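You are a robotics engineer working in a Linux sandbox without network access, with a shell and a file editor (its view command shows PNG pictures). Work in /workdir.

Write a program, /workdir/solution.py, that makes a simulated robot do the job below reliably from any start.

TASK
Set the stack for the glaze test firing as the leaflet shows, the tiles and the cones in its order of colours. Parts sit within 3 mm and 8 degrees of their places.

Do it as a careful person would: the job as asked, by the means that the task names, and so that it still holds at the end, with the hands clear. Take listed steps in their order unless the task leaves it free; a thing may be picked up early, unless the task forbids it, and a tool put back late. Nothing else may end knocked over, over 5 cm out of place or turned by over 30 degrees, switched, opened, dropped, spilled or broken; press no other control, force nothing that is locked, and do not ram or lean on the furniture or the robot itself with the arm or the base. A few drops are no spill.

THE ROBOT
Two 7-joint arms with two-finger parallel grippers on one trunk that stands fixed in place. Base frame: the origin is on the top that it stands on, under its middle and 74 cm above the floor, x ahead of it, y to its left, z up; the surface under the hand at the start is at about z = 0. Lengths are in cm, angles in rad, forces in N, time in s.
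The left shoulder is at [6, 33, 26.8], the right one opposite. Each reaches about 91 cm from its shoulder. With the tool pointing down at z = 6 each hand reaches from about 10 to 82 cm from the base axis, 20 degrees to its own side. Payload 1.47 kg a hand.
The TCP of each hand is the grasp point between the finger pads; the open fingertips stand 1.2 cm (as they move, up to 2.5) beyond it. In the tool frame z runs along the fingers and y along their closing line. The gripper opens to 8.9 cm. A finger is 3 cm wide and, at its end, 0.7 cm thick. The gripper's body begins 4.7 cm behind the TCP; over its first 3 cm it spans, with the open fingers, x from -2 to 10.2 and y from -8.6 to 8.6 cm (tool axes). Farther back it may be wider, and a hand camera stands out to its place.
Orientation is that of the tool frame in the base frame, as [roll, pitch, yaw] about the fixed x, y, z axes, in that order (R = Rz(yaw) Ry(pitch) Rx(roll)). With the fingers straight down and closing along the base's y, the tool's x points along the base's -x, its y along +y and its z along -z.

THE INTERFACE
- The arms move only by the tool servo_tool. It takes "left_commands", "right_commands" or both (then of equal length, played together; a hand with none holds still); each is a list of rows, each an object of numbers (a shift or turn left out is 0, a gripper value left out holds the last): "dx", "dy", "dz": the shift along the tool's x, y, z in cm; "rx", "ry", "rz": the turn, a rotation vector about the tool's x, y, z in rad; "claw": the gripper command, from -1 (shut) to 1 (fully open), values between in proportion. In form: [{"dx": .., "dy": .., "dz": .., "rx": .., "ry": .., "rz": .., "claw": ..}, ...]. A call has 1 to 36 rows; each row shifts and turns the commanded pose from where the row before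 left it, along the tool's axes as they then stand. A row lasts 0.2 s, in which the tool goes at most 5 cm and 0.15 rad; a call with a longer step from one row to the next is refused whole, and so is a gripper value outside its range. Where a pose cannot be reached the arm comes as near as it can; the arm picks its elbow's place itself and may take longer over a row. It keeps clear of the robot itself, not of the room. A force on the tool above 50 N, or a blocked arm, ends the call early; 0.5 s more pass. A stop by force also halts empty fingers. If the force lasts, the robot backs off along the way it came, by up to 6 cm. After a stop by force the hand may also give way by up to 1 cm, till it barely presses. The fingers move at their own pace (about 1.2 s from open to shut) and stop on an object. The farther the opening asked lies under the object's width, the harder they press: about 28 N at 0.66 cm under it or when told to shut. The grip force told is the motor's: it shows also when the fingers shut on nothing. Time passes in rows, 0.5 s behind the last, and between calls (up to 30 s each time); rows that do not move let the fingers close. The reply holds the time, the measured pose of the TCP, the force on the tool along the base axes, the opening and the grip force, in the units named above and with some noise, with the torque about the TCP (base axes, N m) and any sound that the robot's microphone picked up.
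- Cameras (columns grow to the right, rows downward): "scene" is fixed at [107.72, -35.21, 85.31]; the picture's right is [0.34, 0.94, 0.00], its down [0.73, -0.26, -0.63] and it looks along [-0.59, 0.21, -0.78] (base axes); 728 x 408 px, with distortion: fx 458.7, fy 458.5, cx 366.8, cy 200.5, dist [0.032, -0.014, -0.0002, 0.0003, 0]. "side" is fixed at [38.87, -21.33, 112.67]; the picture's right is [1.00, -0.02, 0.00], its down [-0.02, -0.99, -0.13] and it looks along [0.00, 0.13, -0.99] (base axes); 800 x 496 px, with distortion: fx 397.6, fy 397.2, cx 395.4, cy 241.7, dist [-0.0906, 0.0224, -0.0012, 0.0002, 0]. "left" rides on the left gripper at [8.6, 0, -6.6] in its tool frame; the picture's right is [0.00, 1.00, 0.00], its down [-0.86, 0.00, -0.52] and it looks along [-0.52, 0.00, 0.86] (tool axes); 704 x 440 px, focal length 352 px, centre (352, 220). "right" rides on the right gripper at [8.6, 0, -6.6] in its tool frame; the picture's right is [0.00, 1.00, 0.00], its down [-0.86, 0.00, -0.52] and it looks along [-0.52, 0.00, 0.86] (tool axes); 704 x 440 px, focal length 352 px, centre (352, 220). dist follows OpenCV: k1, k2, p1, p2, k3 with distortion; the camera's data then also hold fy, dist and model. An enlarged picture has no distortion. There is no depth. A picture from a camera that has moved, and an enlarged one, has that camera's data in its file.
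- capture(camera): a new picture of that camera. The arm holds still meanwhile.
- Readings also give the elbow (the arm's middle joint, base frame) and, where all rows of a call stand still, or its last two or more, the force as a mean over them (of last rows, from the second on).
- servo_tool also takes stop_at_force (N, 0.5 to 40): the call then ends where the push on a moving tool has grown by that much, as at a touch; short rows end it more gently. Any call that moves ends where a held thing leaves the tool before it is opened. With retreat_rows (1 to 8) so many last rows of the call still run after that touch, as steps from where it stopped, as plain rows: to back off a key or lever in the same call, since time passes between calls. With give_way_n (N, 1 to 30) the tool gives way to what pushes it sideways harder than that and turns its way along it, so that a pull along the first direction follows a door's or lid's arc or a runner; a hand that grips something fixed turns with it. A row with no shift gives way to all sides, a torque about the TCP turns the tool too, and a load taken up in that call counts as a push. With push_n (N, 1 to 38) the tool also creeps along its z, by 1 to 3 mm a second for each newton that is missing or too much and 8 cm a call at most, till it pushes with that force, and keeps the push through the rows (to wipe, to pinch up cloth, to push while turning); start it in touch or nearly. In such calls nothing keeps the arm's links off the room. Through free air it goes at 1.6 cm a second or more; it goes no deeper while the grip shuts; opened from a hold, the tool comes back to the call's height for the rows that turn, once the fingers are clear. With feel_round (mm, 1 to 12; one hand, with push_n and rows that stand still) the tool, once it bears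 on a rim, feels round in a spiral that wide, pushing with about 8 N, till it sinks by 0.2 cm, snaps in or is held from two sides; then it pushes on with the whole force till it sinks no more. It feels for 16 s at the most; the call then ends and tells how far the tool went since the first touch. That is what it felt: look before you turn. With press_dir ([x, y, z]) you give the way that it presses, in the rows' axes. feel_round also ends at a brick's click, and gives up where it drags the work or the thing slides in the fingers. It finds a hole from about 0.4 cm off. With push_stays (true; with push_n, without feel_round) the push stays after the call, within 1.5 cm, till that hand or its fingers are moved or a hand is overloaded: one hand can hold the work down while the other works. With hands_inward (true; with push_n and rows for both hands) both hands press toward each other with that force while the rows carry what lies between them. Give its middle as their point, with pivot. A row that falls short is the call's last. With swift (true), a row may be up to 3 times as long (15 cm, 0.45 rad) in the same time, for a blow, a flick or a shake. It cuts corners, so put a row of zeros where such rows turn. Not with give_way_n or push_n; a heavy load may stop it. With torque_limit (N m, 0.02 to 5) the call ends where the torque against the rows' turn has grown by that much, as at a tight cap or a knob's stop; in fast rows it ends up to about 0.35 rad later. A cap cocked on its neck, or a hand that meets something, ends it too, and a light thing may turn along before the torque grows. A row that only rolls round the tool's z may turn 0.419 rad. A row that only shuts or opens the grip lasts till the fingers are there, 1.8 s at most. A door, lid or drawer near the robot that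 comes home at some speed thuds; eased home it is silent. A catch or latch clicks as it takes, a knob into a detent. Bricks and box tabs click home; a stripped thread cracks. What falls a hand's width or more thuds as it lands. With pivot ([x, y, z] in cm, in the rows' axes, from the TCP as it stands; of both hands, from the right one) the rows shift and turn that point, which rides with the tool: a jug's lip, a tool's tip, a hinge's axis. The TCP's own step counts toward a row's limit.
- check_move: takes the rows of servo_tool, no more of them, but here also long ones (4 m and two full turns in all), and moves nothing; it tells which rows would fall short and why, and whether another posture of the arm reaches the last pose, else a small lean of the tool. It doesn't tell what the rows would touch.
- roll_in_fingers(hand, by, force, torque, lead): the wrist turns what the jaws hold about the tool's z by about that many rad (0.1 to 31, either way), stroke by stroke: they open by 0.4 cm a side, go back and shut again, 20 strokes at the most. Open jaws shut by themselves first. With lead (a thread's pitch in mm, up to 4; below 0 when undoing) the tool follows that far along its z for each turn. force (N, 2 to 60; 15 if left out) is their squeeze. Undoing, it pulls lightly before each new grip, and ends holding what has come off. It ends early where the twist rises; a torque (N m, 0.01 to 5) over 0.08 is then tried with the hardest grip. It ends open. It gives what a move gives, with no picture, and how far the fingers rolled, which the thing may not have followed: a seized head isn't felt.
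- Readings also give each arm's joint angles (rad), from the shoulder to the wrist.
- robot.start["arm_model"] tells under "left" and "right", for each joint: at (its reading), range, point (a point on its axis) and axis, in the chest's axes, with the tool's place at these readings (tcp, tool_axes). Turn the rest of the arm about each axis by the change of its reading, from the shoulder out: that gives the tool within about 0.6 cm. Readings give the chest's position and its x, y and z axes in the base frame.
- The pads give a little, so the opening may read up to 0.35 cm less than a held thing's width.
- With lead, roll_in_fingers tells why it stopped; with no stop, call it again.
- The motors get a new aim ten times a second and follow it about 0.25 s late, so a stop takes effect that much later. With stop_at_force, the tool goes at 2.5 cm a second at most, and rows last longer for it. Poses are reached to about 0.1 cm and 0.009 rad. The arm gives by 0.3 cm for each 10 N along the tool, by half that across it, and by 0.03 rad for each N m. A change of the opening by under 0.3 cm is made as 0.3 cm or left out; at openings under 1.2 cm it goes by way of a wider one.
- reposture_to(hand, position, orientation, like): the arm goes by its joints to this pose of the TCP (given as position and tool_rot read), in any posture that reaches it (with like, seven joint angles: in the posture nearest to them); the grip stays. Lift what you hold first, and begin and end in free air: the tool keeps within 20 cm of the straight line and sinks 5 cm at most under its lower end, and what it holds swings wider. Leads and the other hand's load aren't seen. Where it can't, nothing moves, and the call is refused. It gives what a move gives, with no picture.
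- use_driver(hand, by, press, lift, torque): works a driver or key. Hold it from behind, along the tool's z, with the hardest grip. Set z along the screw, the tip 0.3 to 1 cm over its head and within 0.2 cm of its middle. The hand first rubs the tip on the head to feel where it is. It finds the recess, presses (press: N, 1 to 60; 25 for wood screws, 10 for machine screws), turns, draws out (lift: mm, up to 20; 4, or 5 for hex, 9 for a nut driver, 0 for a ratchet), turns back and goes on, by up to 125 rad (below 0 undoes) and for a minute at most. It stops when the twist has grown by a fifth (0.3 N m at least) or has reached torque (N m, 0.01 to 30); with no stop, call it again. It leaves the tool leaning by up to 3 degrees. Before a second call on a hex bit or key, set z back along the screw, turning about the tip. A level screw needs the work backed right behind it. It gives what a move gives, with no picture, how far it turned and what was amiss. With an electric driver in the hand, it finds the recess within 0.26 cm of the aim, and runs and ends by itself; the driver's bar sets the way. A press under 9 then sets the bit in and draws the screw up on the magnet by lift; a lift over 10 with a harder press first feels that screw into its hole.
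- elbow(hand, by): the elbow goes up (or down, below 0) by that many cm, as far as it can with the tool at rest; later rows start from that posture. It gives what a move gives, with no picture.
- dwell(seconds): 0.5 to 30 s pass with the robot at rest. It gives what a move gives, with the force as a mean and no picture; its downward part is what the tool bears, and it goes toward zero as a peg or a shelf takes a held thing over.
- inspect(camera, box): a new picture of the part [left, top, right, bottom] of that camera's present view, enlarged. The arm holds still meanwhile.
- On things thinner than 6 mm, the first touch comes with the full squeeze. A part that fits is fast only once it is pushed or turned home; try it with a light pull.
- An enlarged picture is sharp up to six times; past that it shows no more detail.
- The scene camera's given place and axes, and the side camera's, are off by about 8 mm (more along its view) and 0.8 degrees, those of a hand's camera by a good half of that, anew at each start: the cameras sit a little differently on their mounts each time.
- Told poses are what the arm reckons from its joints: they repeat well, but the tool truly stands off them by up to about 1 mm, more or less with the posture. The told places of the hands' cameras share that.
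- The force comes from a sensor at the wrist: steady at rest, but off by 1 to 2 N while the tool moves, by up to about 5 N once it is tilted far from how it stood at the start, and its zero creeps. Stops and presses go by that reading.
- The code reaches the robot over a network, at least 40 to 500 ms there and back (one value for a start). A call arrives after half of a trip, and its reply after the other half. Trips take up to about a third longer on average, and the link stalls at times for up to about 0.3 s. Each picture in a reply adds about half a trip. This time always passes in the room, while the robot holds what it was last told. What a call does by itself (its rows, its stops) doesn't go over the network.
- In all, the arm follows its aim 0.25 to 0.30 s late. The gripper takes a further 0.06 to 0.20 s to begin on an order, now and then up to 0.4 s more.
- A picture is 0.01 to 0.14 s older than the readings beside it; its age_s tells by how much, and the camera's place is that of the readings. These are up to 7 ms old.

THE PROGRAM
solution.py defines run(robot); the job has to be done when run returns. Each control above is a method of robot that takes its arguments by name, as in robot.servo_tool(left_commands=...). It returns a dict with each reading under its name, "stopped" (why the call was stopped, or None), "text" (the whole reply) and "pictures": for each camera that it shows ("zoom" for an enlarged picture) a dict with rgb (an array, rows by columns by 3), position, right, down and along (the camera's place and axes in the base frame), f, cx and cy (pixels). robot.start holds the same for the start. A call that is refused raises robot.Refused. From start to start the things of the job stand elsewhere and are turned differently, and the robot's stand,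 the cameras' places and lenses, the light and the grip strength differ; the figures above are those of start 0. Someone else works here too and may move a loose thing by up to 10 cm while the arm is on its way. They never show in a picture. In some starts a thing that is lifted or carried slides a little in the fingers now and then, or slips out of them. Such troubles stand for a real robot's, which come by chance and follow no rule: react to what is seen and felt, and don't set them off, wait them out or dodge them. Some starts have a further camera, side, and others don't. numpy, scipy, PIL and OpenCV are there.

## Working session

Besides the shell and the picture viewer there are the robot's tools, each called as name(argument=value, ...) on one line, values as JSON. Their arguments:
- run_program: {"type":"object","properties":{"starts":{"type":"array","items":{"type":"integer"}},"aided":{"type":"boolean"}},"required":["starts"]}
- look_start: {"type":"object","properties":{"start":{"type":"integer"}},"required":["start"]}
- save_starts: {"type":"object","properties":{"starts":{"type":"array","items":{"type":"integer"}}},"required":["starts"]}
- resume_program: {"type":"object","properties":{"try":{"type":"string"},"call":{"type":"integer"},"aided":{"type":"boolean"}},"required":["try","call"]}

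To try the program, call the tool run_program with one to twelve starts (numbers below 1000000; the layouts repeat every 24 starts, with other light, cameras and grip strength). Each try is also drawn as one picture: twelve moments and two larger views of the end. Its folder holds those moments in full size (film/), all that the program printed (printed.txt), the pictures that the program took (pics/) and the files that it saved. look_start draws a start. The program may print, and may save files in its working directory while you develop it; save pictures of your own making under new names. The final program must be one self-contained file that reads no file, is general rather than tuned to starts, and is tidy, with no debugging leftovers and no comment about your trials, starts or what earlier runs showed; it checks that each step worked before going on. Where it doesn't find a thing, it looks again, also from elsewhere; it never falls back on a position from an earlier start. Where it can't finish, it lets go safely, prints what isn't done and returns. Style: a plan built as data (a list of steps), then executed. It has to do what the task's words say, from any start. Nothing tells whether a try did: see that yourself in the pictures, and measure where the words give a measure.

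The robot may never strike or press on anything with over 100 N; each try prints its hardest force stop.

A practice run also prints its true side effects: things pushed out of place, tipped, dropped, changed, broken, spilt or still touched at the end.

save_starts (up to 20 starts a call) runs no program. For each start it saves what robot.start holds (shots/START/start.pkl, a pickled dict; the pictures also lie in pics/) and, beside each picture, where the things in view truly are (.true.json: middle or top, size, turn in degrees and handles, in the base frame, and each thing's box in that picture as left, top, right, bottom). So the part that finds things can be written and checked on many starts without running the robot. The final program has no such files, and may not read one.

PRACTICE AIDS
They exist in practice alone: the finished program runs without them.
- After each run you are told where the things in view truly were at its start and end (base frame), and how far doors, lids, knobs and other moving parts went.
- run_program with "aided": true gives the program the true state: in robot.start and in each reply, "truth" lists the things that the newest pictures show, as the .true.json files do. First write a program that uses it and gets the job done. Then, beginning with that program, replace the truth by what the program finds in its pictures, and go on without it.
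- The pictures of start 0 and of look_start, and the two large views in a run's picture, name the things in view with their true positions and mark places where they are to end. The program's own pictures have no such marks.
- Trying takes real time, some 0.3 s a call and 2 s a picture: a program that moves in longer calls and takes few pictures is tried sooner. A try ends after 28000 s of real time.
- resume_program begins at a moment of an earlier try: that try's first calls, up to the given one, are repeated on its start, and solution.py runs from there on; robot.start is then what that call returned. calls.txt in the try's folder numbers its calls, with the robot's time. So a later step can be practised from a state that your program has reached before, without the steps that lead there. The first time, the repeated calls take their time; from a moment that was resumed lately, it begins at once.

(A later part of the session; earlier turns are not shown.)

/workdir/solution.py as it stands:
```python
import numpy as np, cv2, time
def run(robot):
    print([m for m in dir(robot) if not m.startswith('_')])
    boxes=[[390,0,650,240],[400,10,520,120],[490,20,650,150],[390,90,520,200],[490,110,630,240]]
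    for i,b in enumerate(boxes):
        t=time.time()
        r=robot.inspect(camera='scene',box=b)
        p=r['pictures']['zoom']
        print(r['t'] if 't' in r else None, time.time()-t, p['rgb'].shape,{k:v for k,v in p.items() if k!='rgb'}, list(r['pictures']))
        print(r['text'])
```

View /workdir/runs/003_start18/pics/001_zoom.png

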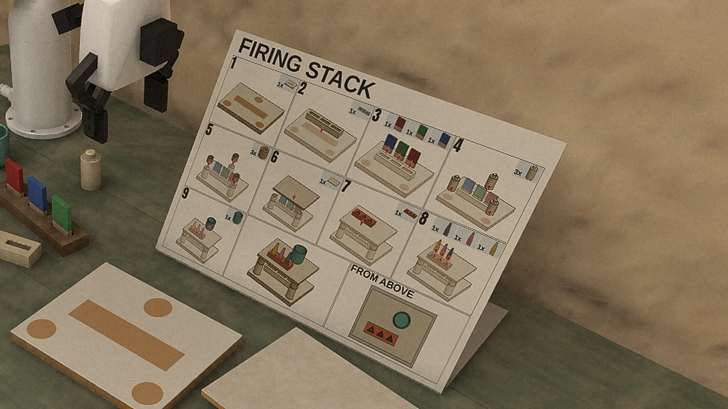

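View /workdir/runs/003_start18/pics/003_zoom.png

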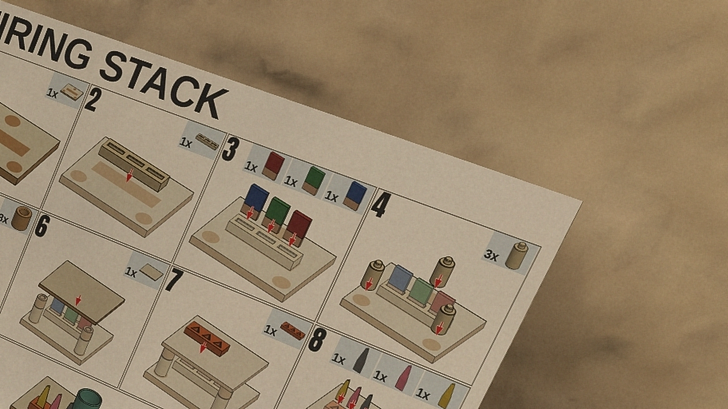

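View /workdir/runs/003_start18/pics/004_zoom.png

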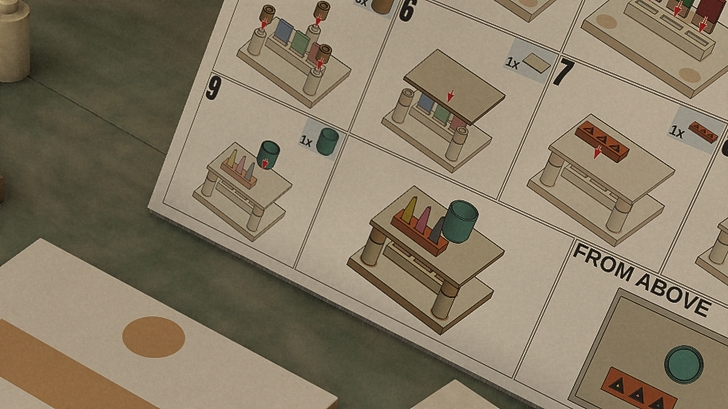

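View /workdir/runs/003_start18/film.png

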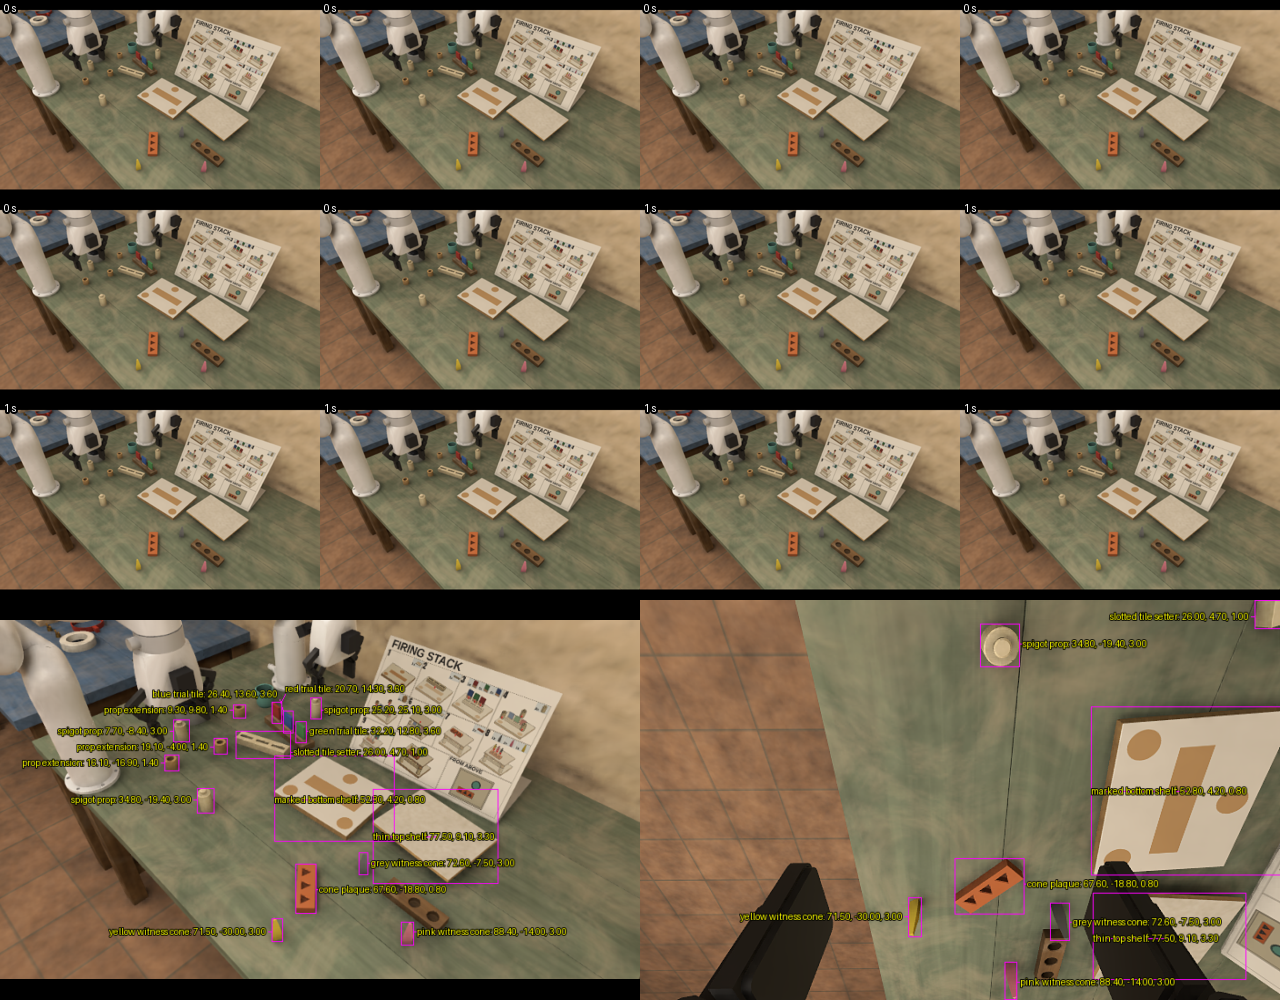

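View /workdir/tmp/m_side_1.png

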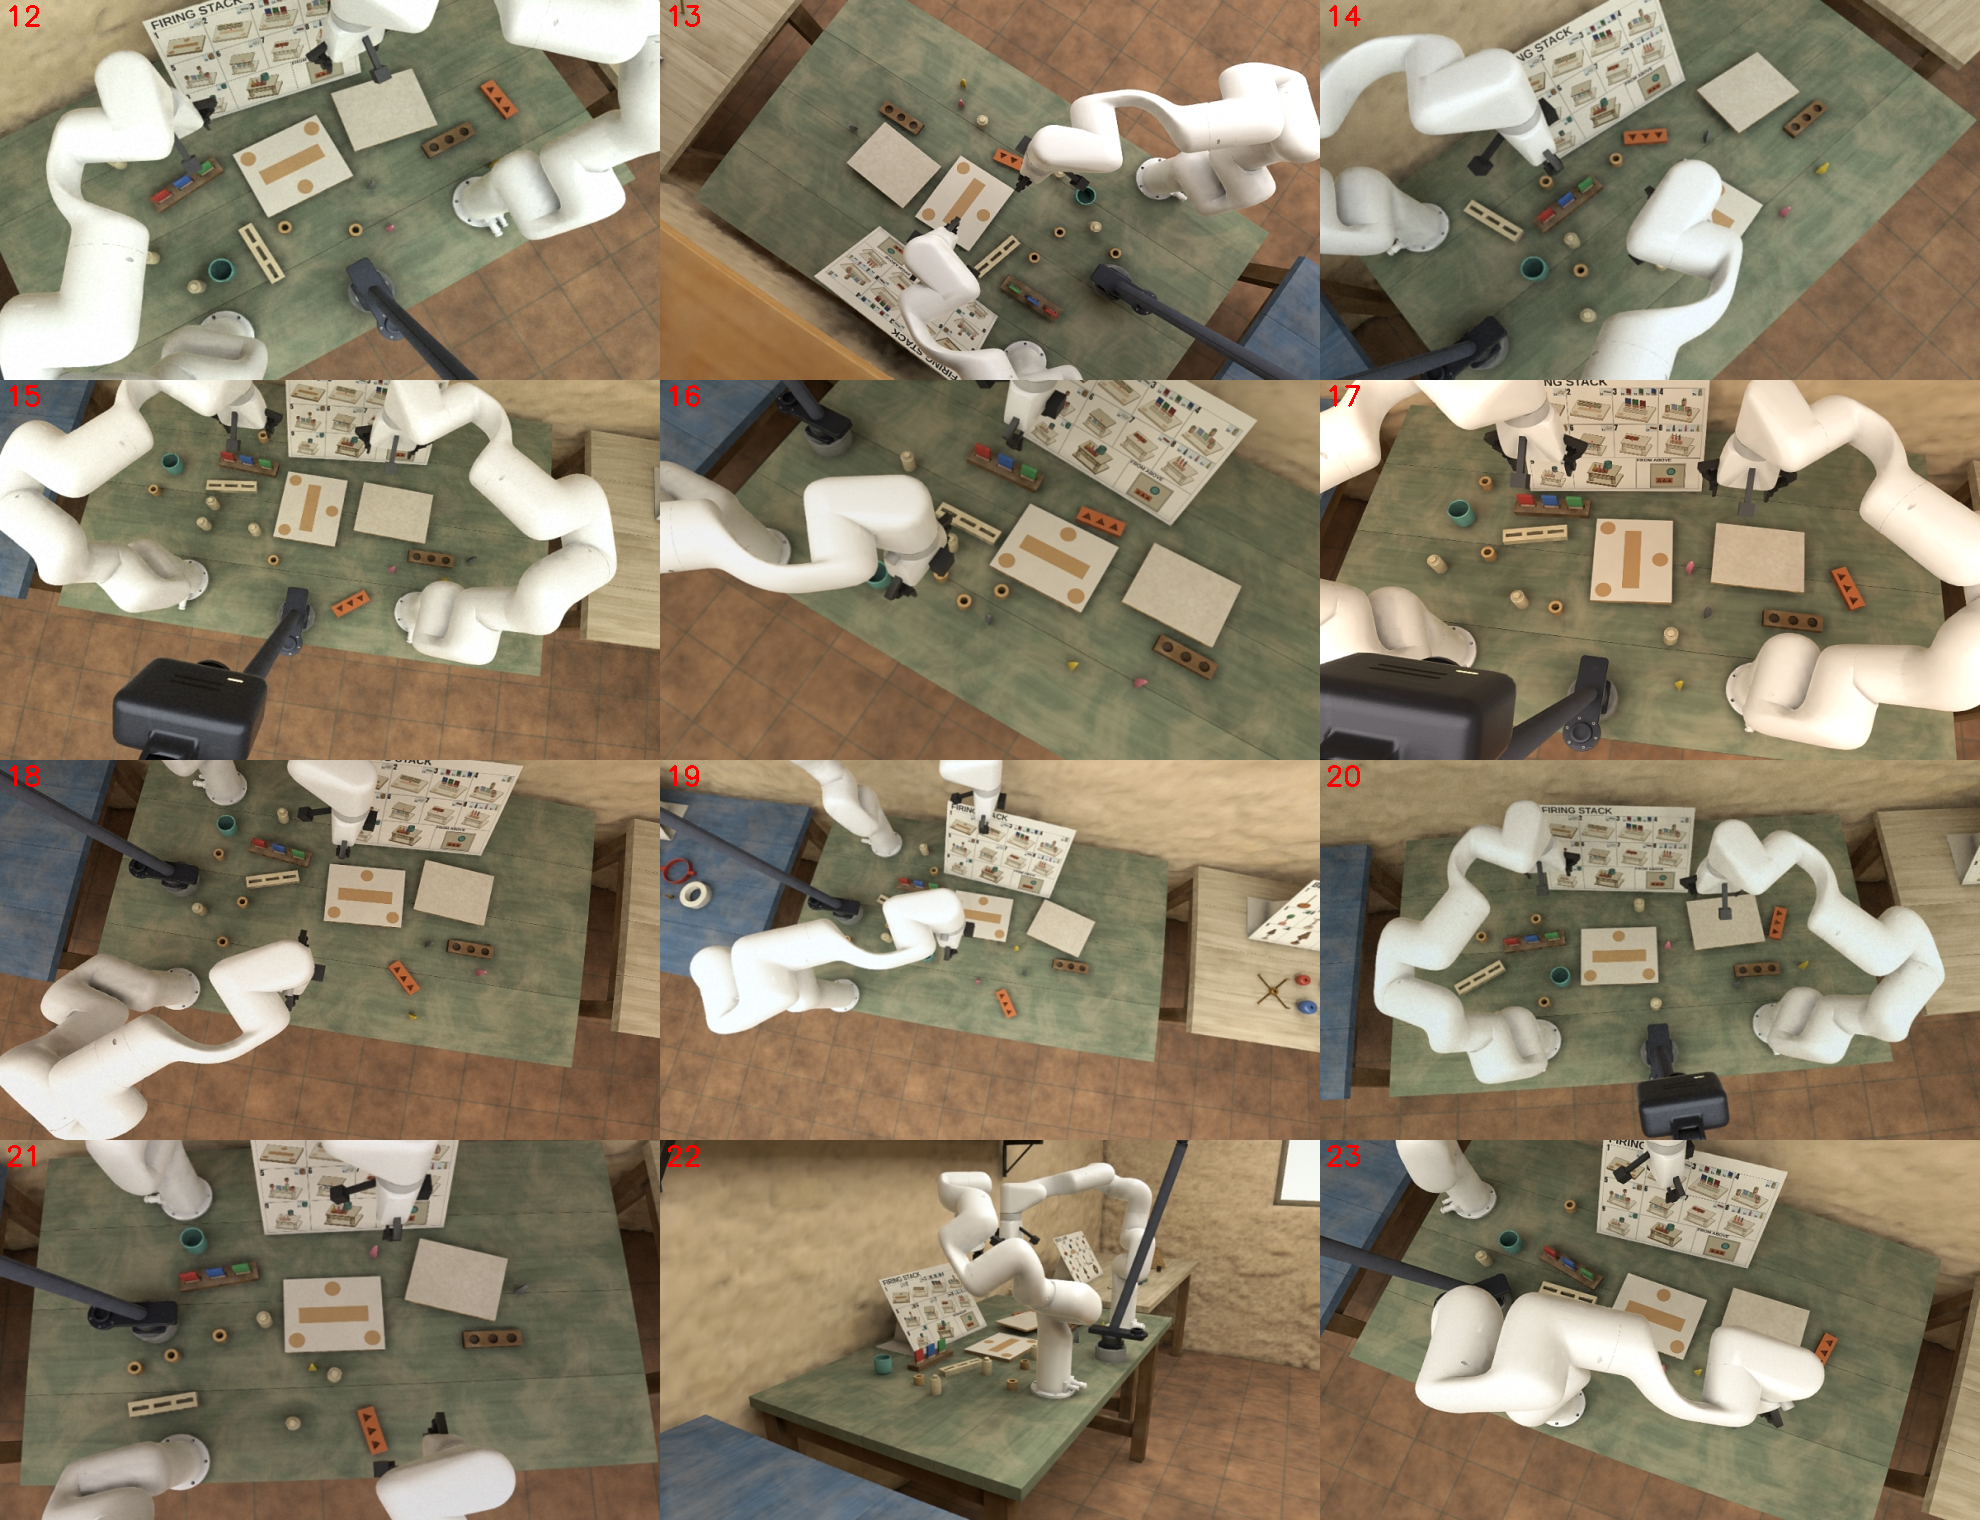

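```bash
cd /workdir && cat > tmp/mkprobe.py <<'E'
import pickle
B={0:('scene',423,25,605,220),1:('scene',129,38,277,235),2:('side',155,0,400,135),3:('side',295,0,450,95),4:('side',255,5,425,100),5:('side',215,130,325,215),6:('side',370,150,440,220),7:('scene',418,30,555,230),8:('scene',355,30,520,185),9:('scene',400,45,605,245),10:('scene',375,60,570,245),11:('scene',408,60,562,270),
12:('side',140,0,380,120),13:('scene',395,50,585,220),14:('scene',375,65,520,220),15:('side',285,0,435,90),16:('scene',420,8,605,222),17:('side',205,0,395,115),18:('side',370,0,525,100),19:('side',280,40,420,140),20:('side',215,45,380,135),21:('scene',455,55,660,270),22:('side',215,120,330,215),23:('side',275,0,470,130)}
T={}
for s,(c,*b) in B.items():
    d=pickle.load(open(f'shots/{s}/start.pkl','rb'))
    h,w=d['pictures'][c]['rgb'].shape[:2]
    T[tuple(d['left_position'])]=(c,[int(b[0]*w/660),int(b[1]*h/380),min(w,int(b[2]*w/660)),int(b[3]*h/380)])
open('solution.py','w').write(f'''T={T}
def run(robot):
    c,b=T[tuple(robot.start['left_position'])]
    robot.inspect(camera=c,box=b)
''')
E
python3 tmp/mkprobe.py
```

```text
(no output)
```

run_program(starts=[0,1,2,4,8,9,10,13,14,16,17,20])

```text
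start 0: the program ran to its end; ended at 0 s after 1 calls; force stops 0; side effects: none; picture: runs/004_start0/film.png
truly, at the start (base frame, cm): marked bottom shelf middle [35.4, -5.6, 0.8], turned 92.0 degrees; spigot prop middle [5.8, -7.4, 3.0], turned -79.0 degrees; prop extension middle [49.5, 15.2, 1.4], turned 164.0 degrees; spigot prop middle [31.4, -24.9, 3.0], turned -48.0 degrees; prop extension middle [9.3, -14.5, 1.4], turned 173.0 degrees; spigot prop middle [3.7, 7.9, 3.0], turned 34.0 degrees; prop extension middle [19.6, 29.1, 1.4], turned 22.0 degrees; slotted tile setter middle [15.6, 8.1, 1.0], turned 13.0 degrees; blue trial tile middle [18.6, 15.3, 3.6], turned -1.0 degrees; green trial tile middle [24.4, 15.3, 3.6], turned -1.0 degrees; red trial tile middle [12.8, 15.4, 3.6], turned -1.0 degrees; thin top shelf middle [68.7, 9.4, 3.3], turned 0.0 degrees; cone plaque middle [59.2, -11.4, 0.8], turned 86.0 degrees; yellow witness cone middle [84.6, 0.4, 3.0], turned -110.0 degrees; pink witness cone middle [87.5, -5.1, 3.0], turned -107.0 degrees; grey witness cone middle [68.7, -17.6, 3.0], turned 33.0 degrees
truly, at the end (base frame, cm): marked bottom shelf middle [35.4, -5.6, 0.8], turned 92.0 degrees; spigot prop middle [5.8, -7.4, 3.0], turned -79.0 degrees; prop extension middle [49.5, 15.2, 1.4], turned 164.0 degrees; spigot prop middle [31.4, -24.9, 3.0], turned -48.0 degrees; prop extension middle [9.3, -14.5, 1.4], turned 173.0 degrees; spigot prop middle [3.7, 7.9, 3.0], turned 34.0 degrees; prop extension middle [19.6, 29.1, 1.4], turned 22.0 degrees; slotted tile setter middle [15.6, 8.1, 1.0], turned 13.0 degrees; blue trial tile middle [18.6, 15.3, 3.6], turned -1.0 degrees; green trial tile middle [24.4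, 15.3, 3.6], turned -1.0 degrees; red trial tile middle [12.8, 15.4, 3.6], turned -1.0 degrees; thin top shelf middle [68.7, 9.4, 3.3], turned 0.0 degrees; cone plaque middle [59.2, -11.4, 0.8], turned 86.0 degrees; yellow witness cone middle [84.6, 0.4, 3.0], turned -110.0 degrees; pink witness cone middle [87.5, -5.1, 3.0], turned -107.0 degrees; grey witness cone middle [68.7, -17.6, 3.0], turned 33.0 degrees

start 1: the program ran to its end; ended at 0 s after 1 calls; force stops 0; side effects: none; picture: runs/004_start1/film.png
truly, at the start (base frame, cm): marked bottom shelf middle [33.0, 1.2, 0.8], turned -97.0 degrees; spigot prop middle [15.3, 20.2, 3.0], turned -176.0 degrees; prop extension middle [8.2, 41.0, 1.4], turned 42.0 degrees; spigot prop middle [54.9, 33.6, 3.0], turned -92.0 degrees; prop extension middle [18.8, 3.7, 1.4], turned 166.0 degrees; spigot prop middle [29.1, 17.9, 3.0], turned 103.0 degrees; prop extension middle [22.7, 19.4, 1.4], turned 139.0 degrees; slotted tile setter middle [35.6, 41.4, 1.0], turned 18.0 degrees; blue trial tile middle [44.4, 24.2, 3.6], turned -88.0 degrees; green trial tile middle [44.6, 18.4, 3.6], turned -88.0 degrees; red trial tile middle [44.2, 30.0, 3.6], turned -88.0 degrees; thin top shelf middle [39.2, -28.0, 3.3], turned -91.0 degrees; cone plaque middle [14.2, -17.1, 0.8], turned -138.0 degrees; yellow witness cone middle [37.6, -45.2, 3.0], turned 66.0 degrees; pink witness cone middle [22.6, -23.7, 3.0], turned -78.0 degrees; grey witness cone middle [17.3, -34.5, 3.0], turned 94.0 degrees
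truly, at the end (base frame, cm): marked bottom shelf middle [33.0, 1.2, 0.8], turned -97.0 degrees; spigot prop middle [15.3, 20.2, 3.0], turned -176.0 degrees; prop extension middle [8.2, 41.0, 1.4], turned 42.0 degrees; spigot prop middle [54.9, 33.6, 3.0], turned -92.0 degrees; prop extension middle [18.8, 3.7, 1.4], turned 166.0 degrees; spigot prop middle [29.1, 17.9, 3.0], turned 103.0 degrees; prop extension middle [22.7, 19.4, 1.4], turned 139.0 degrees; slotted tile setter middle [35.6, 41.4, 1.0], turned 18.0 degrees; blue trial tile middle [44.4, 24.2, 3.6], turned -88.0 degrees; green trial tile middle [44.6, 18.4, 3.6], turned -88.0 degrees; red trial tile middle [44.2, 30.0, 3.6], turned -88.0 degrees; thin top shelf middle [39.2, -28.0, 3.3], turned -91.0 degrees; cone plaque middle [14.2, -17.1, 0.8], turned -138.0 degrees; yellow witness cone middle [37.6, -45.2, 3.0], turned 66.0 degrees; pink witness cone middle [22.6, -23.7, 3.0], turned -78.0 degrees; grey witness cone middle [17.3, -34.5, 3.0], turned 94.0 degrees

start 2: the program ran to its end; ended at 1 s after 1 calls; force stops 0; side effects: none; picture: runs/004_start2/film.png
truly, at the start (base frame, cm): marked bottom shelf middle [26.9, 2.2, 0.8], turned -6.0 degrees; spigot prop middle [13.6, 22.5, 3.0], turned -160.0 degrees; prop extension middle [43.6, -4.2, 1.4], turned 50.0 degrees; spigot prop middle [53.4, 39.5, 3.0], turned -112.0 degrees; prop extension middle [13.7, 42.6, 1.4], turned -83.0 degrees; spigot prop middle [35.2, 36.0, 3.0], turned 149.0 degrees; prop extension middle [9.1, 12.8, 1.4], turned 74.0 degrees; slotted tile setter middle [35.1, 23.0, 1.0], turned -87.0 degrees; blue trial tile middle [43.5, 21.3, 3.6], turned -88.0 degrees; green trial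 tile middle [43.7, 15.5, 3.6], turned -88.0 degrees; red trial tile middle [43.3, 27.1, 3.6], turned -88.0 degrees; thin top shelf middle [37.0, -27.3, 3.3], turned -94.0 degrees; cone plaque middle [20.8, -15.0, 0.8], turned -47.0 degrees; yellow witness cone middle [6.6, -21.8, 3.0], turned -157.0 degrees; pink witness cone middle [29.9, -44.4, 3.0], turned -29.0 degrees; grey witness cone middle [17.0, -35.6, 3.0], turned 90.0 degrees
truly, at the end (base frame, cm): marked bottom shelf middle [26.9, 2.2, 0.8], turned -6.0 degrees; spigot prop middle [13.6, 22.5, 3.0], turned -160.0 degrees; prop extension middle [43.6, -4.2, 1.4], turned 50.0 degrees; spigot prop middle [53.4, 39.5, 3.0], turned -112.0 degrees; prop extension middle [13.7, 42.6, 1.4], turned -83.0 degrees; spigot prop middle [35.2, 36.0, 3.0], turned 149.0 degrees; prop extension middle [9.1, 12.8, 1.4], turned 74.0 degrees; slotted tile setter middle [35.1, 23.0, 1.0], turned -87.0 degrees; blue trial tile middle [43.5, 21.3, 3.6], turned -88.0 degrees; green trial tile middle [43.7, 15.5, 3.6], turned -88.0 degrees; red trial tile middle [43.3, 27.1, 3.6], turned -88.0 degrees; thin top shelf middle [37.0, -27.3, 3.3], turned -94.0 degrees; cone plaque middle [20.8, -15.0, 0.8], turned -47.0 degrees; yellow witness cone middle [6.6, -21.8, 3.0], turned -157.0 degrees; pink witness cone middle [29.9, -44.4, 3.0], turned -29.0 degrees; grey witness cone middle [17.0, -35.6, 3.0], turned 90.0 degrees

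start 4: the program ran to its end; ended at 0 s after 1 calls; force stops 0; side effects: none; picture: runs/004_start4/film.png
truly, at the start (base frame, cm): marked bottom shelf middle [29.7, -18.4, 0.8], turned -92.0 degrees; spigot prop middle [15.1, -14.0, 3.0], turned 110.0 degrees; prop extension middle [43.0, -29.4, 1.4], turned 49.0 degrees; spigot prop middle [9.6, -6.5, 3.0], turned -91.0 degrees; prop extension middle [43.7, 23.1, 1.4], turned -54.0 degrees; spigot prop middle [58.7, 9.3, 3.0], turned 83.0 degrees; prop extension middle [36.9, 21.1, 1.4], turned 165.0 degrees; slotted tile setter middle [31.2, 5.6, 1.0], turned -129.0 degrees; blue trial tile middle [44.7, 9.4, 3.6], turned -96.0 degrees; green trial tile middle [44.2, 3.6, 3.6], turned -96.0 degrees; red trial tile middle [45.3, 15.2, 3.6], turned -96.0 degrees; thin top shelf middle [37.4, -46.2, 3.3], turned -102.0 degrees; cone plaque middle [20.3, -38.4, 0.8], turned -53.0 degrees; yellow witness cone middle [35.9, -62.5, 3.0], turned -22.0 degrees; pink witness cone middle [10.3, -18.8, 3.0], turned 50.0 degrees; grey witness cone middle [10.7, -58.2, 3.0], turned 150.0 degrees
truly, at the end (base frame, cm): marked bottom shelf middle [29.7, -18.4, 0.8], turned -92.0 degrees; spigot prop middle [15.1, -14.0, 3.0], turned 110.0 degrees; prop extension middle [43.0, -29.4, 1.4], turned 49.0 degrees; spigot prop middle [9.6, -6.5, 3.0], turned -91.0 degrees; prop extension middle [43.7, 23.1, 1.4], turned -54.0 degrees; spigot prop middle [58.7, 9.3, 3.0], turned 83.0 degrees; prop extension middle [36.9, 21.1, 1.4], turned 165.0 degrees; slotted tile setter middle [31.2, 5.6, 1.0], turned -129.0 degrees; blue trial tile middle [44.7, 9.4, 3.6], turned -96.0 degrees; green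 trial tile middle [44.2, 3.6, 3.6], turned -96.0 degrees; red trial tile middle [45.3, 15.2, 3.6], turned -96.0 degrees; thin top shelf middle [37.4, -46.2, 3.3], turned -102.0 degrees; cone plaque middle [20.3, -38.4, 0.8], turned -53.0 degrees; yellow witness cone middle [35.9, -62.5, 3.0], turned -22.0 degrees; pink witness cone middle [10.3, -18.8, 3.0], turned 50.0 degrees; grey witness cone middle [10.7, -58.2, 3.0], turned 150.0 degrees

start 8: the program ran to its end; ended at 0 s after 1 calls; force stops 0; side effects: none; picture: runs/004_start8/film.png
truly, at the start (base frame, cm): marked bottom shelf middle [57.1, -3.7, 0.8], turned 74.0 degrees; spigot prop middle [40.6, -19.4, 3.0], turned 19.0 degrees; prop extension middle [36.0, 0.6, 1.4], turned -72.0 degrees; spigot prop middle [25.5, 2.1, 3.0], turned -98.0 degrees; prop extension middle [31.7, 9.1, 1.4], turned -30.0 degrees; spigot prop middle [35.1, 21.4, 3.0], turned -87.0 degrees; prop extension middle [28.9, -21.2, 1.4], turned -28.0 degrees; slotted tile setter middle [29.8, -7.5, 1.0], turned 25.0 degrees; blue trial tile middle [32.7, 15.2, 3.6], turned 2.0 degrees; green trial tile middle [38.5, 15.4, 3.6], turned 2.0 degrees; red trial tile middle [26.9, 15.1, 3.6], turned 2.0 degrees; thin top shelf middle [85.2, 5.2, 3.3], turned 4.0 degrees; cone plaque middle [73.9, -22.3, 0.8], turned -104.0 degrees; yellow witness cone middle [76.2, 17.0, 3.0], turned -77.0 degrees; pink witness cone middle [93.7, -26.1, 3.0], turned 169.0 degrees; grey witness cone middle [85.7, -22.8, 3.0], turned 89.0 degrees
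truly, at the end (base frame, cm): marked bottom shelf middle [57.1, -3.7, 0.8], turned 74.0 degrees; spigot prop middle [40.6, -19.4, 3.0], turned 19.0 degrees; prop extension middle [36.0, 0.6, 1.4], turned -72.0 degrees; spigot prop middle [25.5, 2.1, 3.0], turned -98.0 degrees; prop extension middle [31.7, 9.1, 1.4], turned -30.0 degrees; spigot prop middle [35.1, 21.4, 3.0], turned -87.0 degrees; prop extension middle [28.9, -21.2, 1.4], turned -28.0 degrees; slotted tile setter middle [29.8, -7.5, 1.0], turned 25.0 degrees; blue trial tile middle [32.7, 15.2, 3.6], turned 2.0 degrees; green trial tile middle [38.5, 15.4, 3.6], turned 2.0 degrees; red trial tile middle [26.9, 15.1, 3.6], turned 2.0 degrees; thin top shelf middle [85.2, 5.2, 3.3], turned 4.0 degrees; cone plaque middle [73.9, -22.3, 0.8], turned -104.0 degrees; yellow witness cone middle [76.2, 17.0, 3.0], turned -77.0 degrees; pink witness cone middle [93.7, -26.1, 3.0], turned 169.0 degrees; grey witness cone middle [85.7, -22.8, 3.0], turned 89.0 degrees

start 9: the program ran to its end; ended at 0 s after 1 calls; force stops 0; side effects: none; picture: runs/004_start9/film.png
truly, at the start (base frame, cm): marked bottom shelf middle [57.7, 3.7, 0.8], turned 0.0 degrees; spigot prop middle [20.3, 5.3, 3.0], turned 29.0 degrees; prop extension middle [36.1, 29.0, 1.4], turned -68.0 degrees; spigot prop middle [34.0, -20.7, 3.0], turned 168.0 degrees; prop extension middle [49.0, -15.0, 1.4], turned -140.0 degrees; spigot prop middle [24.1, -4.6, 3.0], turned -41.0 degrees; prop extension middle [53.4, -24.0, 1.4], turned 101.0 degrees; slotted tile setter middle [35.8, -1.7, 1.0], turned -18.0 degrees; blue trial tile middle [31.1, 15.8, 3.6], turned 3.0 degrees; green trial tile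 middle [36.9, 16.1, 3.6], turned 3.0 degrees; red trial tile middle [25.3, 15.5, 3.6], turned 3.0 degrees; thin top shelf middle [84.4, 8.2, 3.3], turned -5.0 degrees; cone plaque middle [81.2, -15.3, 0.8], turned 114.0 degrees; yellow witness cone middle [79.4, -6.3, 3.0], turned 28.0 degrees; pink witness cone middle [61.5, -19.0, 3.0], turned 2.0 degrees; grey witness cone middle [74.2, -14.3, 3.0], turned -32.0 degrees
truly, at the end (base frame, cm): marked bottom shelf middle [57.7, 3.7, 0.8], turned 0.0 degrees; spigot prop middle [20.3, 5.3, 3.0], turned 29.0 degrees; prop extension middle [36.1, 29.0, 1.4], turned -68.0 degrees; spigot prop middle [34.0, -20.7, 3.0], turned 168.0 degrees; prop extension middle [49.0, -15.0, 1.4], turned -140.0 degrees; spigot prop middle [24.1, -4.6, 3.0], turned -41.0 degrees; prop extension middle [53.4, -24.0, 1.4], turned 101.0 degrees; slotted tile setter middle [35.8, -1.7, 1.0], turned -18.0 degrees; blue trial tile middle [31.1, 15.8, 3.6], turned 3.0 degrees; green trial tile middle [36.9, 16.1, 3.6], turned 3.0 degrees; red trial tile middle [25.3, 15.5, 3.6], turned 3.0 degrees; thin top shelf middle [84.4, 8.2, 3.3], turned -5.0 degrees; cone plaque middle [81.2, -15.3, 0.8], turned 114.0 degrees; yellow witness cone middle [79.4, -6.3, 3.0], turned 28.0 degrees; pink witness cone middle [61.5, -19.0, 3.0], turned 2.0 degrees; grey witness cone middle [74.2, -14.3, 3.0], turned -32.0 degrees

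start 10: the program ran to its end; ended at 1 s after 1 calls; force stops 0; side effects: none; picture: runs/004_start10/film.png
truly, at the start (base frame, cm): marked bottom shelf middle [45.6, -5.1, 0.8], turned -90.0 degrees; spigot prop middle [41.4, 10.8, 3.0], turned -51.0 degrees; prop extension middle [32.7, 30.5, 1.4], turned 29.0 degrees; spigot prop middle [13.1, 10.1, 3.0], turned 78.0 degrees; prop extension middle [7.8, 3.0, 1.4], turned 68.0 degrees; spigot prop middle [11.0, 22.7, 3.0], turned 69.0 degrees; prop extension middle [50.2, 11.1, 1.4], turned -8.0 degrees; slotted tile setter middle [24.0, -3.0, 1.0], turned -119.0 degrees; blue trial tile middle [26.6, 12.7, 3.6], turned -2.0 degrees; green trial tile middle [32.4, 12.5, 3.6], turned -2.0 degrees; red trial tile middle [20.8, 12.9, 3.6], turned -2.0 degrees; thin top shelf middle [80.9, 7.2, 3.3], turned 14.0 degrees; cone plaque middle [71.5, -11.8, 0.8], turned 86.0 degrees; yellow witness cone middle [52.5, -20.8, 3.0], turned -95.0 degrees; pink witness cone middle [59.6, -20.3, 3.0], turned 179.0 degrees; grey witness cone middle [86.1, -15.6, 3.0], turned 103.0 degrees
truly, at the end (base frame, cm): marked bottom shelf middle [45.6, -5.1, 0.8], turned -90.0 degrees; spigot prop middle [41.4, 10.8, 3.0], turned -51.0 degrees; prop extension middle [32.7, 30.5, 1.4], turned 29.0 degrees; spigot prop middle [13.1, 10.1, 3.0], turned 78.0 degrees; prop extension middle [7.8, 3.0, 1.4], turned 68.0 degrees; spigot prop middle [11.0, 22.7, 3.0], turned 69.0 degrees; prop extension middle [50.2, 11.1, 1.4], turned -8.0 degrees; slotted tile setter middle [24.0, -3.0, 1.0], turned -119.0 degrees; blue trial tile middle [26.6, 12.7, 3.6], turned -2.0 degrees; green trial tile middle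 [32.4, 12.5, 3.6], turned -2.0 degrees; red trial tile middle [20.8, 12.9, 3.6], turned -2.0 degrees; thin top shelf middle [80.9, 7.2, 3.3], turned 14.0 degrees; cone plaque middle [71.5, -11.8, 0.8], turned 86.0 degrees; yellow witness cone middle [52.5, -20.8, 3.0], turned -95.0 degrees; pink witness cone middle [59.6, -20.3, 3.0], turned 179.0 degrees; grey witness cone middle [86.1, -15.6, 3.0], turned 103.0 degrees

start 13: the program ran to its end; ended at 0 s after 1 calls; force stops 0; side effects: none; picture: runs/004_start13/film.png
truly, at the start (base frame, cm): marked bottom shelf middle [45.9, 3.8, 0.8], turned 90.0 degrees; spigot prop middle [55.7, -18.6, 3.0], turned 21.0 degrees; prop extension middle [21.3, 6.0, 1.4], turned 44.0 degrees; spigot prop middle [29.9, -18.1, 3.0], turned -158.0 degrees; prop extension middle [3.8, -7.6, 1.4], turned -103.0 degrees; spigot prop middle [13.1, -10.6, 3.0], turned 24.0 degrees; prop extension middle [19.9, -4.0, 1.4], turned -162.0 degrees; slotted tile setter middle [30.0, 11.7, 1.0], turned 77.0 degrees; blue trial tile middle [15.1, 16.3, 3.6], turned 0.0 degrees; green trial tile middle [20.9, 16.3, 3.6], turned 0.0 degrees; red trial tile middle [9.3, 16.3, 3.6], turned 0.0 degrees; thin top shelf middle [68.0, 5.7, 3.3], turned -6.0 degrees; cone plaque middle [42.2, -14.0, 0.8], turned 9.0 degrees; yellow witness cone middle [66.4, -25.2, 3.0], turned 68.0 degrees; pink witness cone middle [63.3, -19.9, 3.0], turned 81.0 degrees; grey witness cone middle [84.0, 3.5, 3.0], turned 14.0 degrees
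truly, at the end (base frame, cm): marked bottom shelf middle [45.9, 3.8, 0.8], turned 90.0 degrees; spigot prop middle [55.7, -18.6, 3.0], turned 21.0 degrees; prop extension middle [21.3, 6.0, 1.4], turned 44.0 degrees; spigot prop middle [29.9, -18.1, 3.0], turned -158.0 degrees; prop extension middle [3.8, -7.6, 1.4], turned -103.0 degrees; spigot prop middle [13.1, -10.6, 3.0], turned 24.0 degrees; prop extension middle [19.9, -4.0, 1.4], turned -162.0 degrees; slotted tile setter middle [30.0, 11.7, 1.0], turned 77.0 degrees; blue trial tile middle [15.1, 16.3, 3.6], turned 0.0 degrees; green trial tile middle [20.9, 16.3, 3.6], turned 0.0 degrees; red trial tile middle [9.3, 16.3, 3.6], turned 0.0 degrees; thin top shelf middle [68.0, 5.7, 3.3], turned -6.0 degrees; cone plaque middle [42.2, -14.0, 0.8], turned 9.0 degrees; yellow witness cone middle [66.4, -25.2, 3.0], turned 68.0 degrees; pink witness cone middle [63.3, -19.9, 3.0], turned 81.0 degrees; grey witness cone middle [84.0, 3.5, 3.0], turned 14.0 degrees

start 14: the program ran to its end; ended at 0 s after 1 calls; force stops 0; side effects: none; picture: runs/004_start14/film.png
truly, at the start (base frame, cm): marked bottom shelf middle [57.7, -7.7, 0.8], turned -77.0 degrees; spigot prop middle [41.4, -11.3, 3.0], turned 109.0 degrees; prop extension middle [51.5, 15.7, 1.4], turned -152.0 degrees; spigot prop middle [30.1, 6.2, 3.0], turned 90.0 degrees; prop extension middle [35.2, 22.1, 1.4], turned -67.0 degrees; spigot prop middle [21.3, -9.7, 3.0], turned -119.0 degrees; prop extension middle [26.9, -0.5, 1.4], turned 74.0 degrees; slotted tile setter middle [19.7, 22.7, 1.0], turned 106.0 degrees; blue trial tile middle [35.5, 14.5, 3.6], turned 0.0 degrees; green trial tile middle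 [41.3, 14.5, 3.6], turned 0.0 degrees; red trial tile middle [29.7, 14.5, 3.6], turned 0.0 degrees; thin top shelf middle [88.9, 7.9, 3.3], turned -5.0 degrees; cone plaque middle [61.3, 16.0, 0.8], turned 143.0 degrees; yellow witness cone middle [86.1, -19.4, 3.0], turned 56.0 degrees; pink witness cone middle [71.3, -21.2, 3.0], turned -90.0 degrees; grey witness cone middle [72.3, 5.4, 3.0], turned -118.0 degrees
truly, at the end (base frame, cm): marked bottom shelf middle [57.7, -7.7, 0.8], turned -77.0 degrees; spigot prop middle [41.4, -11.3, 3.0], turned 109.0 degrees; prop extension middle [51.5, 15.7, 1.4], turned -152.0 degrees; spigot prop middle [30.1, 6.2, 3.0], turned 90.0 degrees; prop extension middle [35.2, 22.1, 1.4], turned -67.0 degrees; spigot prop middle [21.3, -9.7, 3.0], turned -119.0 degrees; prop extension middle [26.9, -0.5, 1.4], turned 74.0 degrees; slotted tile setter middle [19.7, 22.7, 1.0], turned 106.0 degrees; blue trial tile middle [35.5, 14.5, 3.6], turned 0.0 degrees; green trial tile middle [41.3, 14.5, 3.6], turned 0.0 degrees; red trial tile middle [29.7, 14.5, 3.6], turned 0.0 degrees; thin top shelf middle [88.9, 7.9, 3.3], turned -5.0 degrees; cone plaque middle [61.3, 16.0, 0.8], turned 143.0 degrees; yellow witness cone middle [86.1, -19.4, 3.0], turned 56.0 degrees; pink witness cone middle [71.3, -21.2, 3.0], turned -90.0 degrees; grey witness cone middle [72.3, 5.4, 3.0], turned -118.0 degrees

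start 16: the program ran to its end; ended at 1 s after 1 calls; force stops 0; side effects: none; picture: runs/004_start16/film.png
truly, at the start (base frame, cm): marked bottom shelf middle [60.8, -0.6, 0.8], turned 1.0 degrees; spigot prop middle [40.5, -9.7, 3.0], turned -176.0 degrees; prop extension middle [55.5, -13.9, 1.4], turned 100.0 degrees; spigot prop middle [25.6, -15.2, 3.0], turned 11.0 degrees; prop extension middle [50.1, -19.9, 1.4], turned -56.0 degrees; spigot prop middle [20.6, 3.2, 3.0], turned -139.0 degrees; prop extension middle [42.6, -17.0, 1.4], turned -126.0 degrees; slotted tile setter middle [40.6, -3.3, 1.0], turned 1.0 degrees; blue trial tile middle [40.0, 13.6, 3.6], turned 2.0 degrees; green trial tile middle [45.8, 13.8, 3.6], turned 2.0 degrees; red trial tile middle [34.2, 13.3, 3.6], turned 2.0 degrees; thin top shelf middle [88.0, 4.8, 3.3], turned 1.0 degrees; cone plaque middle [65.3, 12.5, 0.8], turned 6.0 degrees; yellow witness cone middle [76.3, -20.4, 3.0], turned -41.0 degrees; pink witness cone middle [89.1, -16.9, 3.0], turned 52.0 degrees; grey witness cone middle [56.5, -20.7, 3.0], turned 91.0 degrees
truly, at the end (base frame, cm): marked bottom shelf middle [60.8, -0.6, 0.8], turned 1.0 degrees; spigot prop middle [40.5, -9.7, 3.0], turned -176.0 degrees; prop extension middle [55.5, -13.9, 1.4], turned 100.0 degrees; spigot prop middle [25.6, -15.2, 3.0], turned 11.0 degrees; prop extension middle [50.1, -19.9, 1.4], turned -56.0 degrees; spigot prop middle [20.6, 3.2, 3.0], turned -139.0 degrees; prop extension middle [42.6, -17.0, 1.4], turned -126.0 degrees; slotted tile setter middle [40.6, -3.3, 1.0], turned 1.0 degrees; blue trial tile middle [40.0, 13.6, 3.6], turned 2.0 degrees; green trial tile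 middle [45.8, 13.8, 3.6], turned 2.0 degrees; red trial tile middle [34.2, 13.3, 3.6], turned 2.0 degrees; thin top shelf middle [88.0, 4.8, 3.3], turned 1.0 degrees; cone plaque middle [65.3, 12.5, 0.8], turned 6.0 degrees; yellow witness cone middle [76.3, -20.4, 3.0], turned -41.0 degrees; pink witness cone middle [89.1, -16.9, 3.0], turned 52.0 degrees; grey witness cone middle [56.5, -20.7, 3.0], turned 91.0 degrees

start 17: the program ran to its end; ended at 0 s after 1 calls; force stops 0; side effects: none; picture: runs/004_start17/film.png
truly, at the start (base frame, cm): marked bottom shelf middle [34.2, -3.4, 0.8], turned -175.0 degrees; spigot prop middle [15.6, -14.0, 3.0], turned -15.0 degrees; prop extension middle [51.3, 35.6, 1.4], turned 160.0 degrees; spigot prop middle [20.1, 19.7, 3.0], turned -105.0 degrees; prop extension middle [19.4, 11.5, 1.4], turned -112.0 degrees; spigot prop middle [26.6, 40.5, 3.0], turned -160.0 degrees; prop extension middle [31.3, 29.8, 1.4], turned 91.0 degrees; slotted tile setter middle [38.1, 20.3, 1.0], turned -77.0 degrees; blue trial tile middle [46.3, 17.9, 3.6], turned -86.0 degrees; green trial tile middle [46.7, 12.1, 3.6], turned -86.0 degrees; red trial tile middle [45.9, 23.7, 3.6], turned -86.0 degrees; thin top shelf middle [37.5, -31.5, 3.3], turned -90.0 degrees; cone plaque middle [32.8, -52.3, 0.8], turned -156.0 degrees; yellow witness cone middle [4.8, -17.1, 3.0], turned 105.0 degrees; pink witness cone middle [32.7, -16.6, 3.0], turned 106.0 degrees; grey witness cone middle [22.4, -21.5, 3.0], turned -174.0 degrees
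truly, at the end (base frame, cm): marked bottom shelf middle [34.2, -3.4, 0.8], turned -175.0 degrees; spigot prop middle [15.6, -14.0, 3.0], turned -15.0 degrees; prop extension middle [51.3, 35.6, 1.4], turned 160.0 degrees; spigot prop middle [20.1, 19.7, 3.0], turned -105.0 degrees; prop extension middle [19.4, 11.5, 1.4], turned -112.0 degrees; spigot prop middle [26.6, 40.5, 3.0], turned -160.0 degrees; prop extension middle [31.3, 29.8, 1.4], turned 91.0 degrees; slotted tile setter middle [38.1, 20.3, 1.0], turned -77.0 degrees; blue trial tile middle [46.3, 17.9, 3.6], turned -86.0 degrees; green trial tile middle [46.7, 12.1, 3.6], turned -86.0 degrees; red trial tile middle [45.9, 23.7, 3.6], turned -86.0 degrees; thin top shelf middle [37.5, -31.5, 3.3], turned -90.0 degrees; cone plaque middle [32.8, -52.3, 0.8], turned -156.0 degrees; yellow witness cone middle [4.8, -17.1, 3.0], turned 105.0 degrees; pink witness cone middle [32.7, -16.6, 3.0], turned 106.0 degrees; grey witness cone middle [22.4, -21.5, 3.0], turned -174.0 degrees

start 20: the program ran to its end; ended at 0 s after 1 calls; force stops 0; side effects: none; picture: runs/004_start20/film.png
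truly, at the start (base frame, cm): marked bottom shelf middle [30.4, 9.0, 0.8], turned -92.0 degrees; spigot prop middle [14.2, -0.2, 3.0], turned -168.0 degrees; prop extension middle [39.3, 48.7, 1.4], turned 17.0 degrees; spigot prop middle [46.2, 2.2, 3.0], turned -50.0 degrees; prop extension middle [43.9, 32.6, 1.4], turned 0.0 degrees; spigot prop middle [13.4, 43.0, 3.0], turned 40.0 degrees; prop extension middle [17.2, 30.8, 1.4], turned -172.0 degrees; slotted tile setter middle [26.3, 49.3, 1.0], turned -61.0 degrees; blue trial tile middle [36.7, 33.4, 3.6], turned -85.0 degrees; green trial tile middle [37.2, 27.7, 3.6], turned -85.0 degrees; red trial tile middle [36.2, 39.2, 3.6], turned -85.0 degrees; thin top shelf middle [38.6, -22.4, 3.3], turned -87.0 degrees; cone plaque middle [37.7, -38.2, 0.8], turned 161.0 degrees; yellow witness cone middle [22.9, -43.4, 3.0], turned 117.0 degrees; pink witness cone middle [32.3, -5.0, 3.0], turned 13.0 degrees; grey witness cone middle [18.2, -23.4, 3.0], turned 96.0 degrees
truly, at the end (base frame, cm): marked bottom shelf middle [30.4, 9.0, 0.8], turned -92.0 degrees; spigot prop middle [14.2, -0.2, 3.0], turned -168.0 degrees; prop extension middle [39.3, 48.7, 1.4], turned 17.0 degrees; spigot prop middle [46.2, 2.2, 3.0], turned -50.0 degrees; prop extension middle [43.9, 32.6, 1.4], turned 0.0 degrees; spigot prop middle [13.4, 43.0, 3.0], turned 40.0 degrees; prop extension middle [17.2, 30.8, 1.4], turned -172.0 degrees; slotted tile setter middle [26.3, 49.3, 1.0], turned -61.0 degrees; blue trial tile middle [36.7, 33.4, 3.6], turned -85.0 degrees; green trial tile middle [37.2, 27.7, 3.6], turned -85.0 degrees; red trial tile middle [36.2, 39.2, 3.6], turned -85.0 degrees; thin top shelf middle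 [38.6, -22.4, 3.3], turned -87.0 degrees; cone plaque middle [37.7, -38.2, 0.8], turned 161.0 degrees; yellow witness cone middle [22.9, -43.4, 3.0], turned 117.0 degrees; pink witness cone middle [32.3, -5.0, 3.0], turned 13.0 degrees; grey witness cone middle [18.2, -23.4, 3.0], turned 96.0 degrees
```

```bash
cd /workdir && python3 -c "
import cv2,numpy as np
ims=[]
for s in [0,1,2,4,8,9,10,13,14,16,17,20]:
    im=cv2.imread(f'runs/004_start{s}/pics/001_zoom.png'); im=cv2.resize(im,(660,390),interpolation=cv2.INTER_AREA); cv2.putText(im,str(s),(5,25),0,0.9,(0,0,255),2); ims.append(im)
cv2.imwrite('tmp/a.png',np.vstack([np.hstack(ims[i*3:i*3+3]) for i in range(4)]))
"
```

```text
(no output)
```

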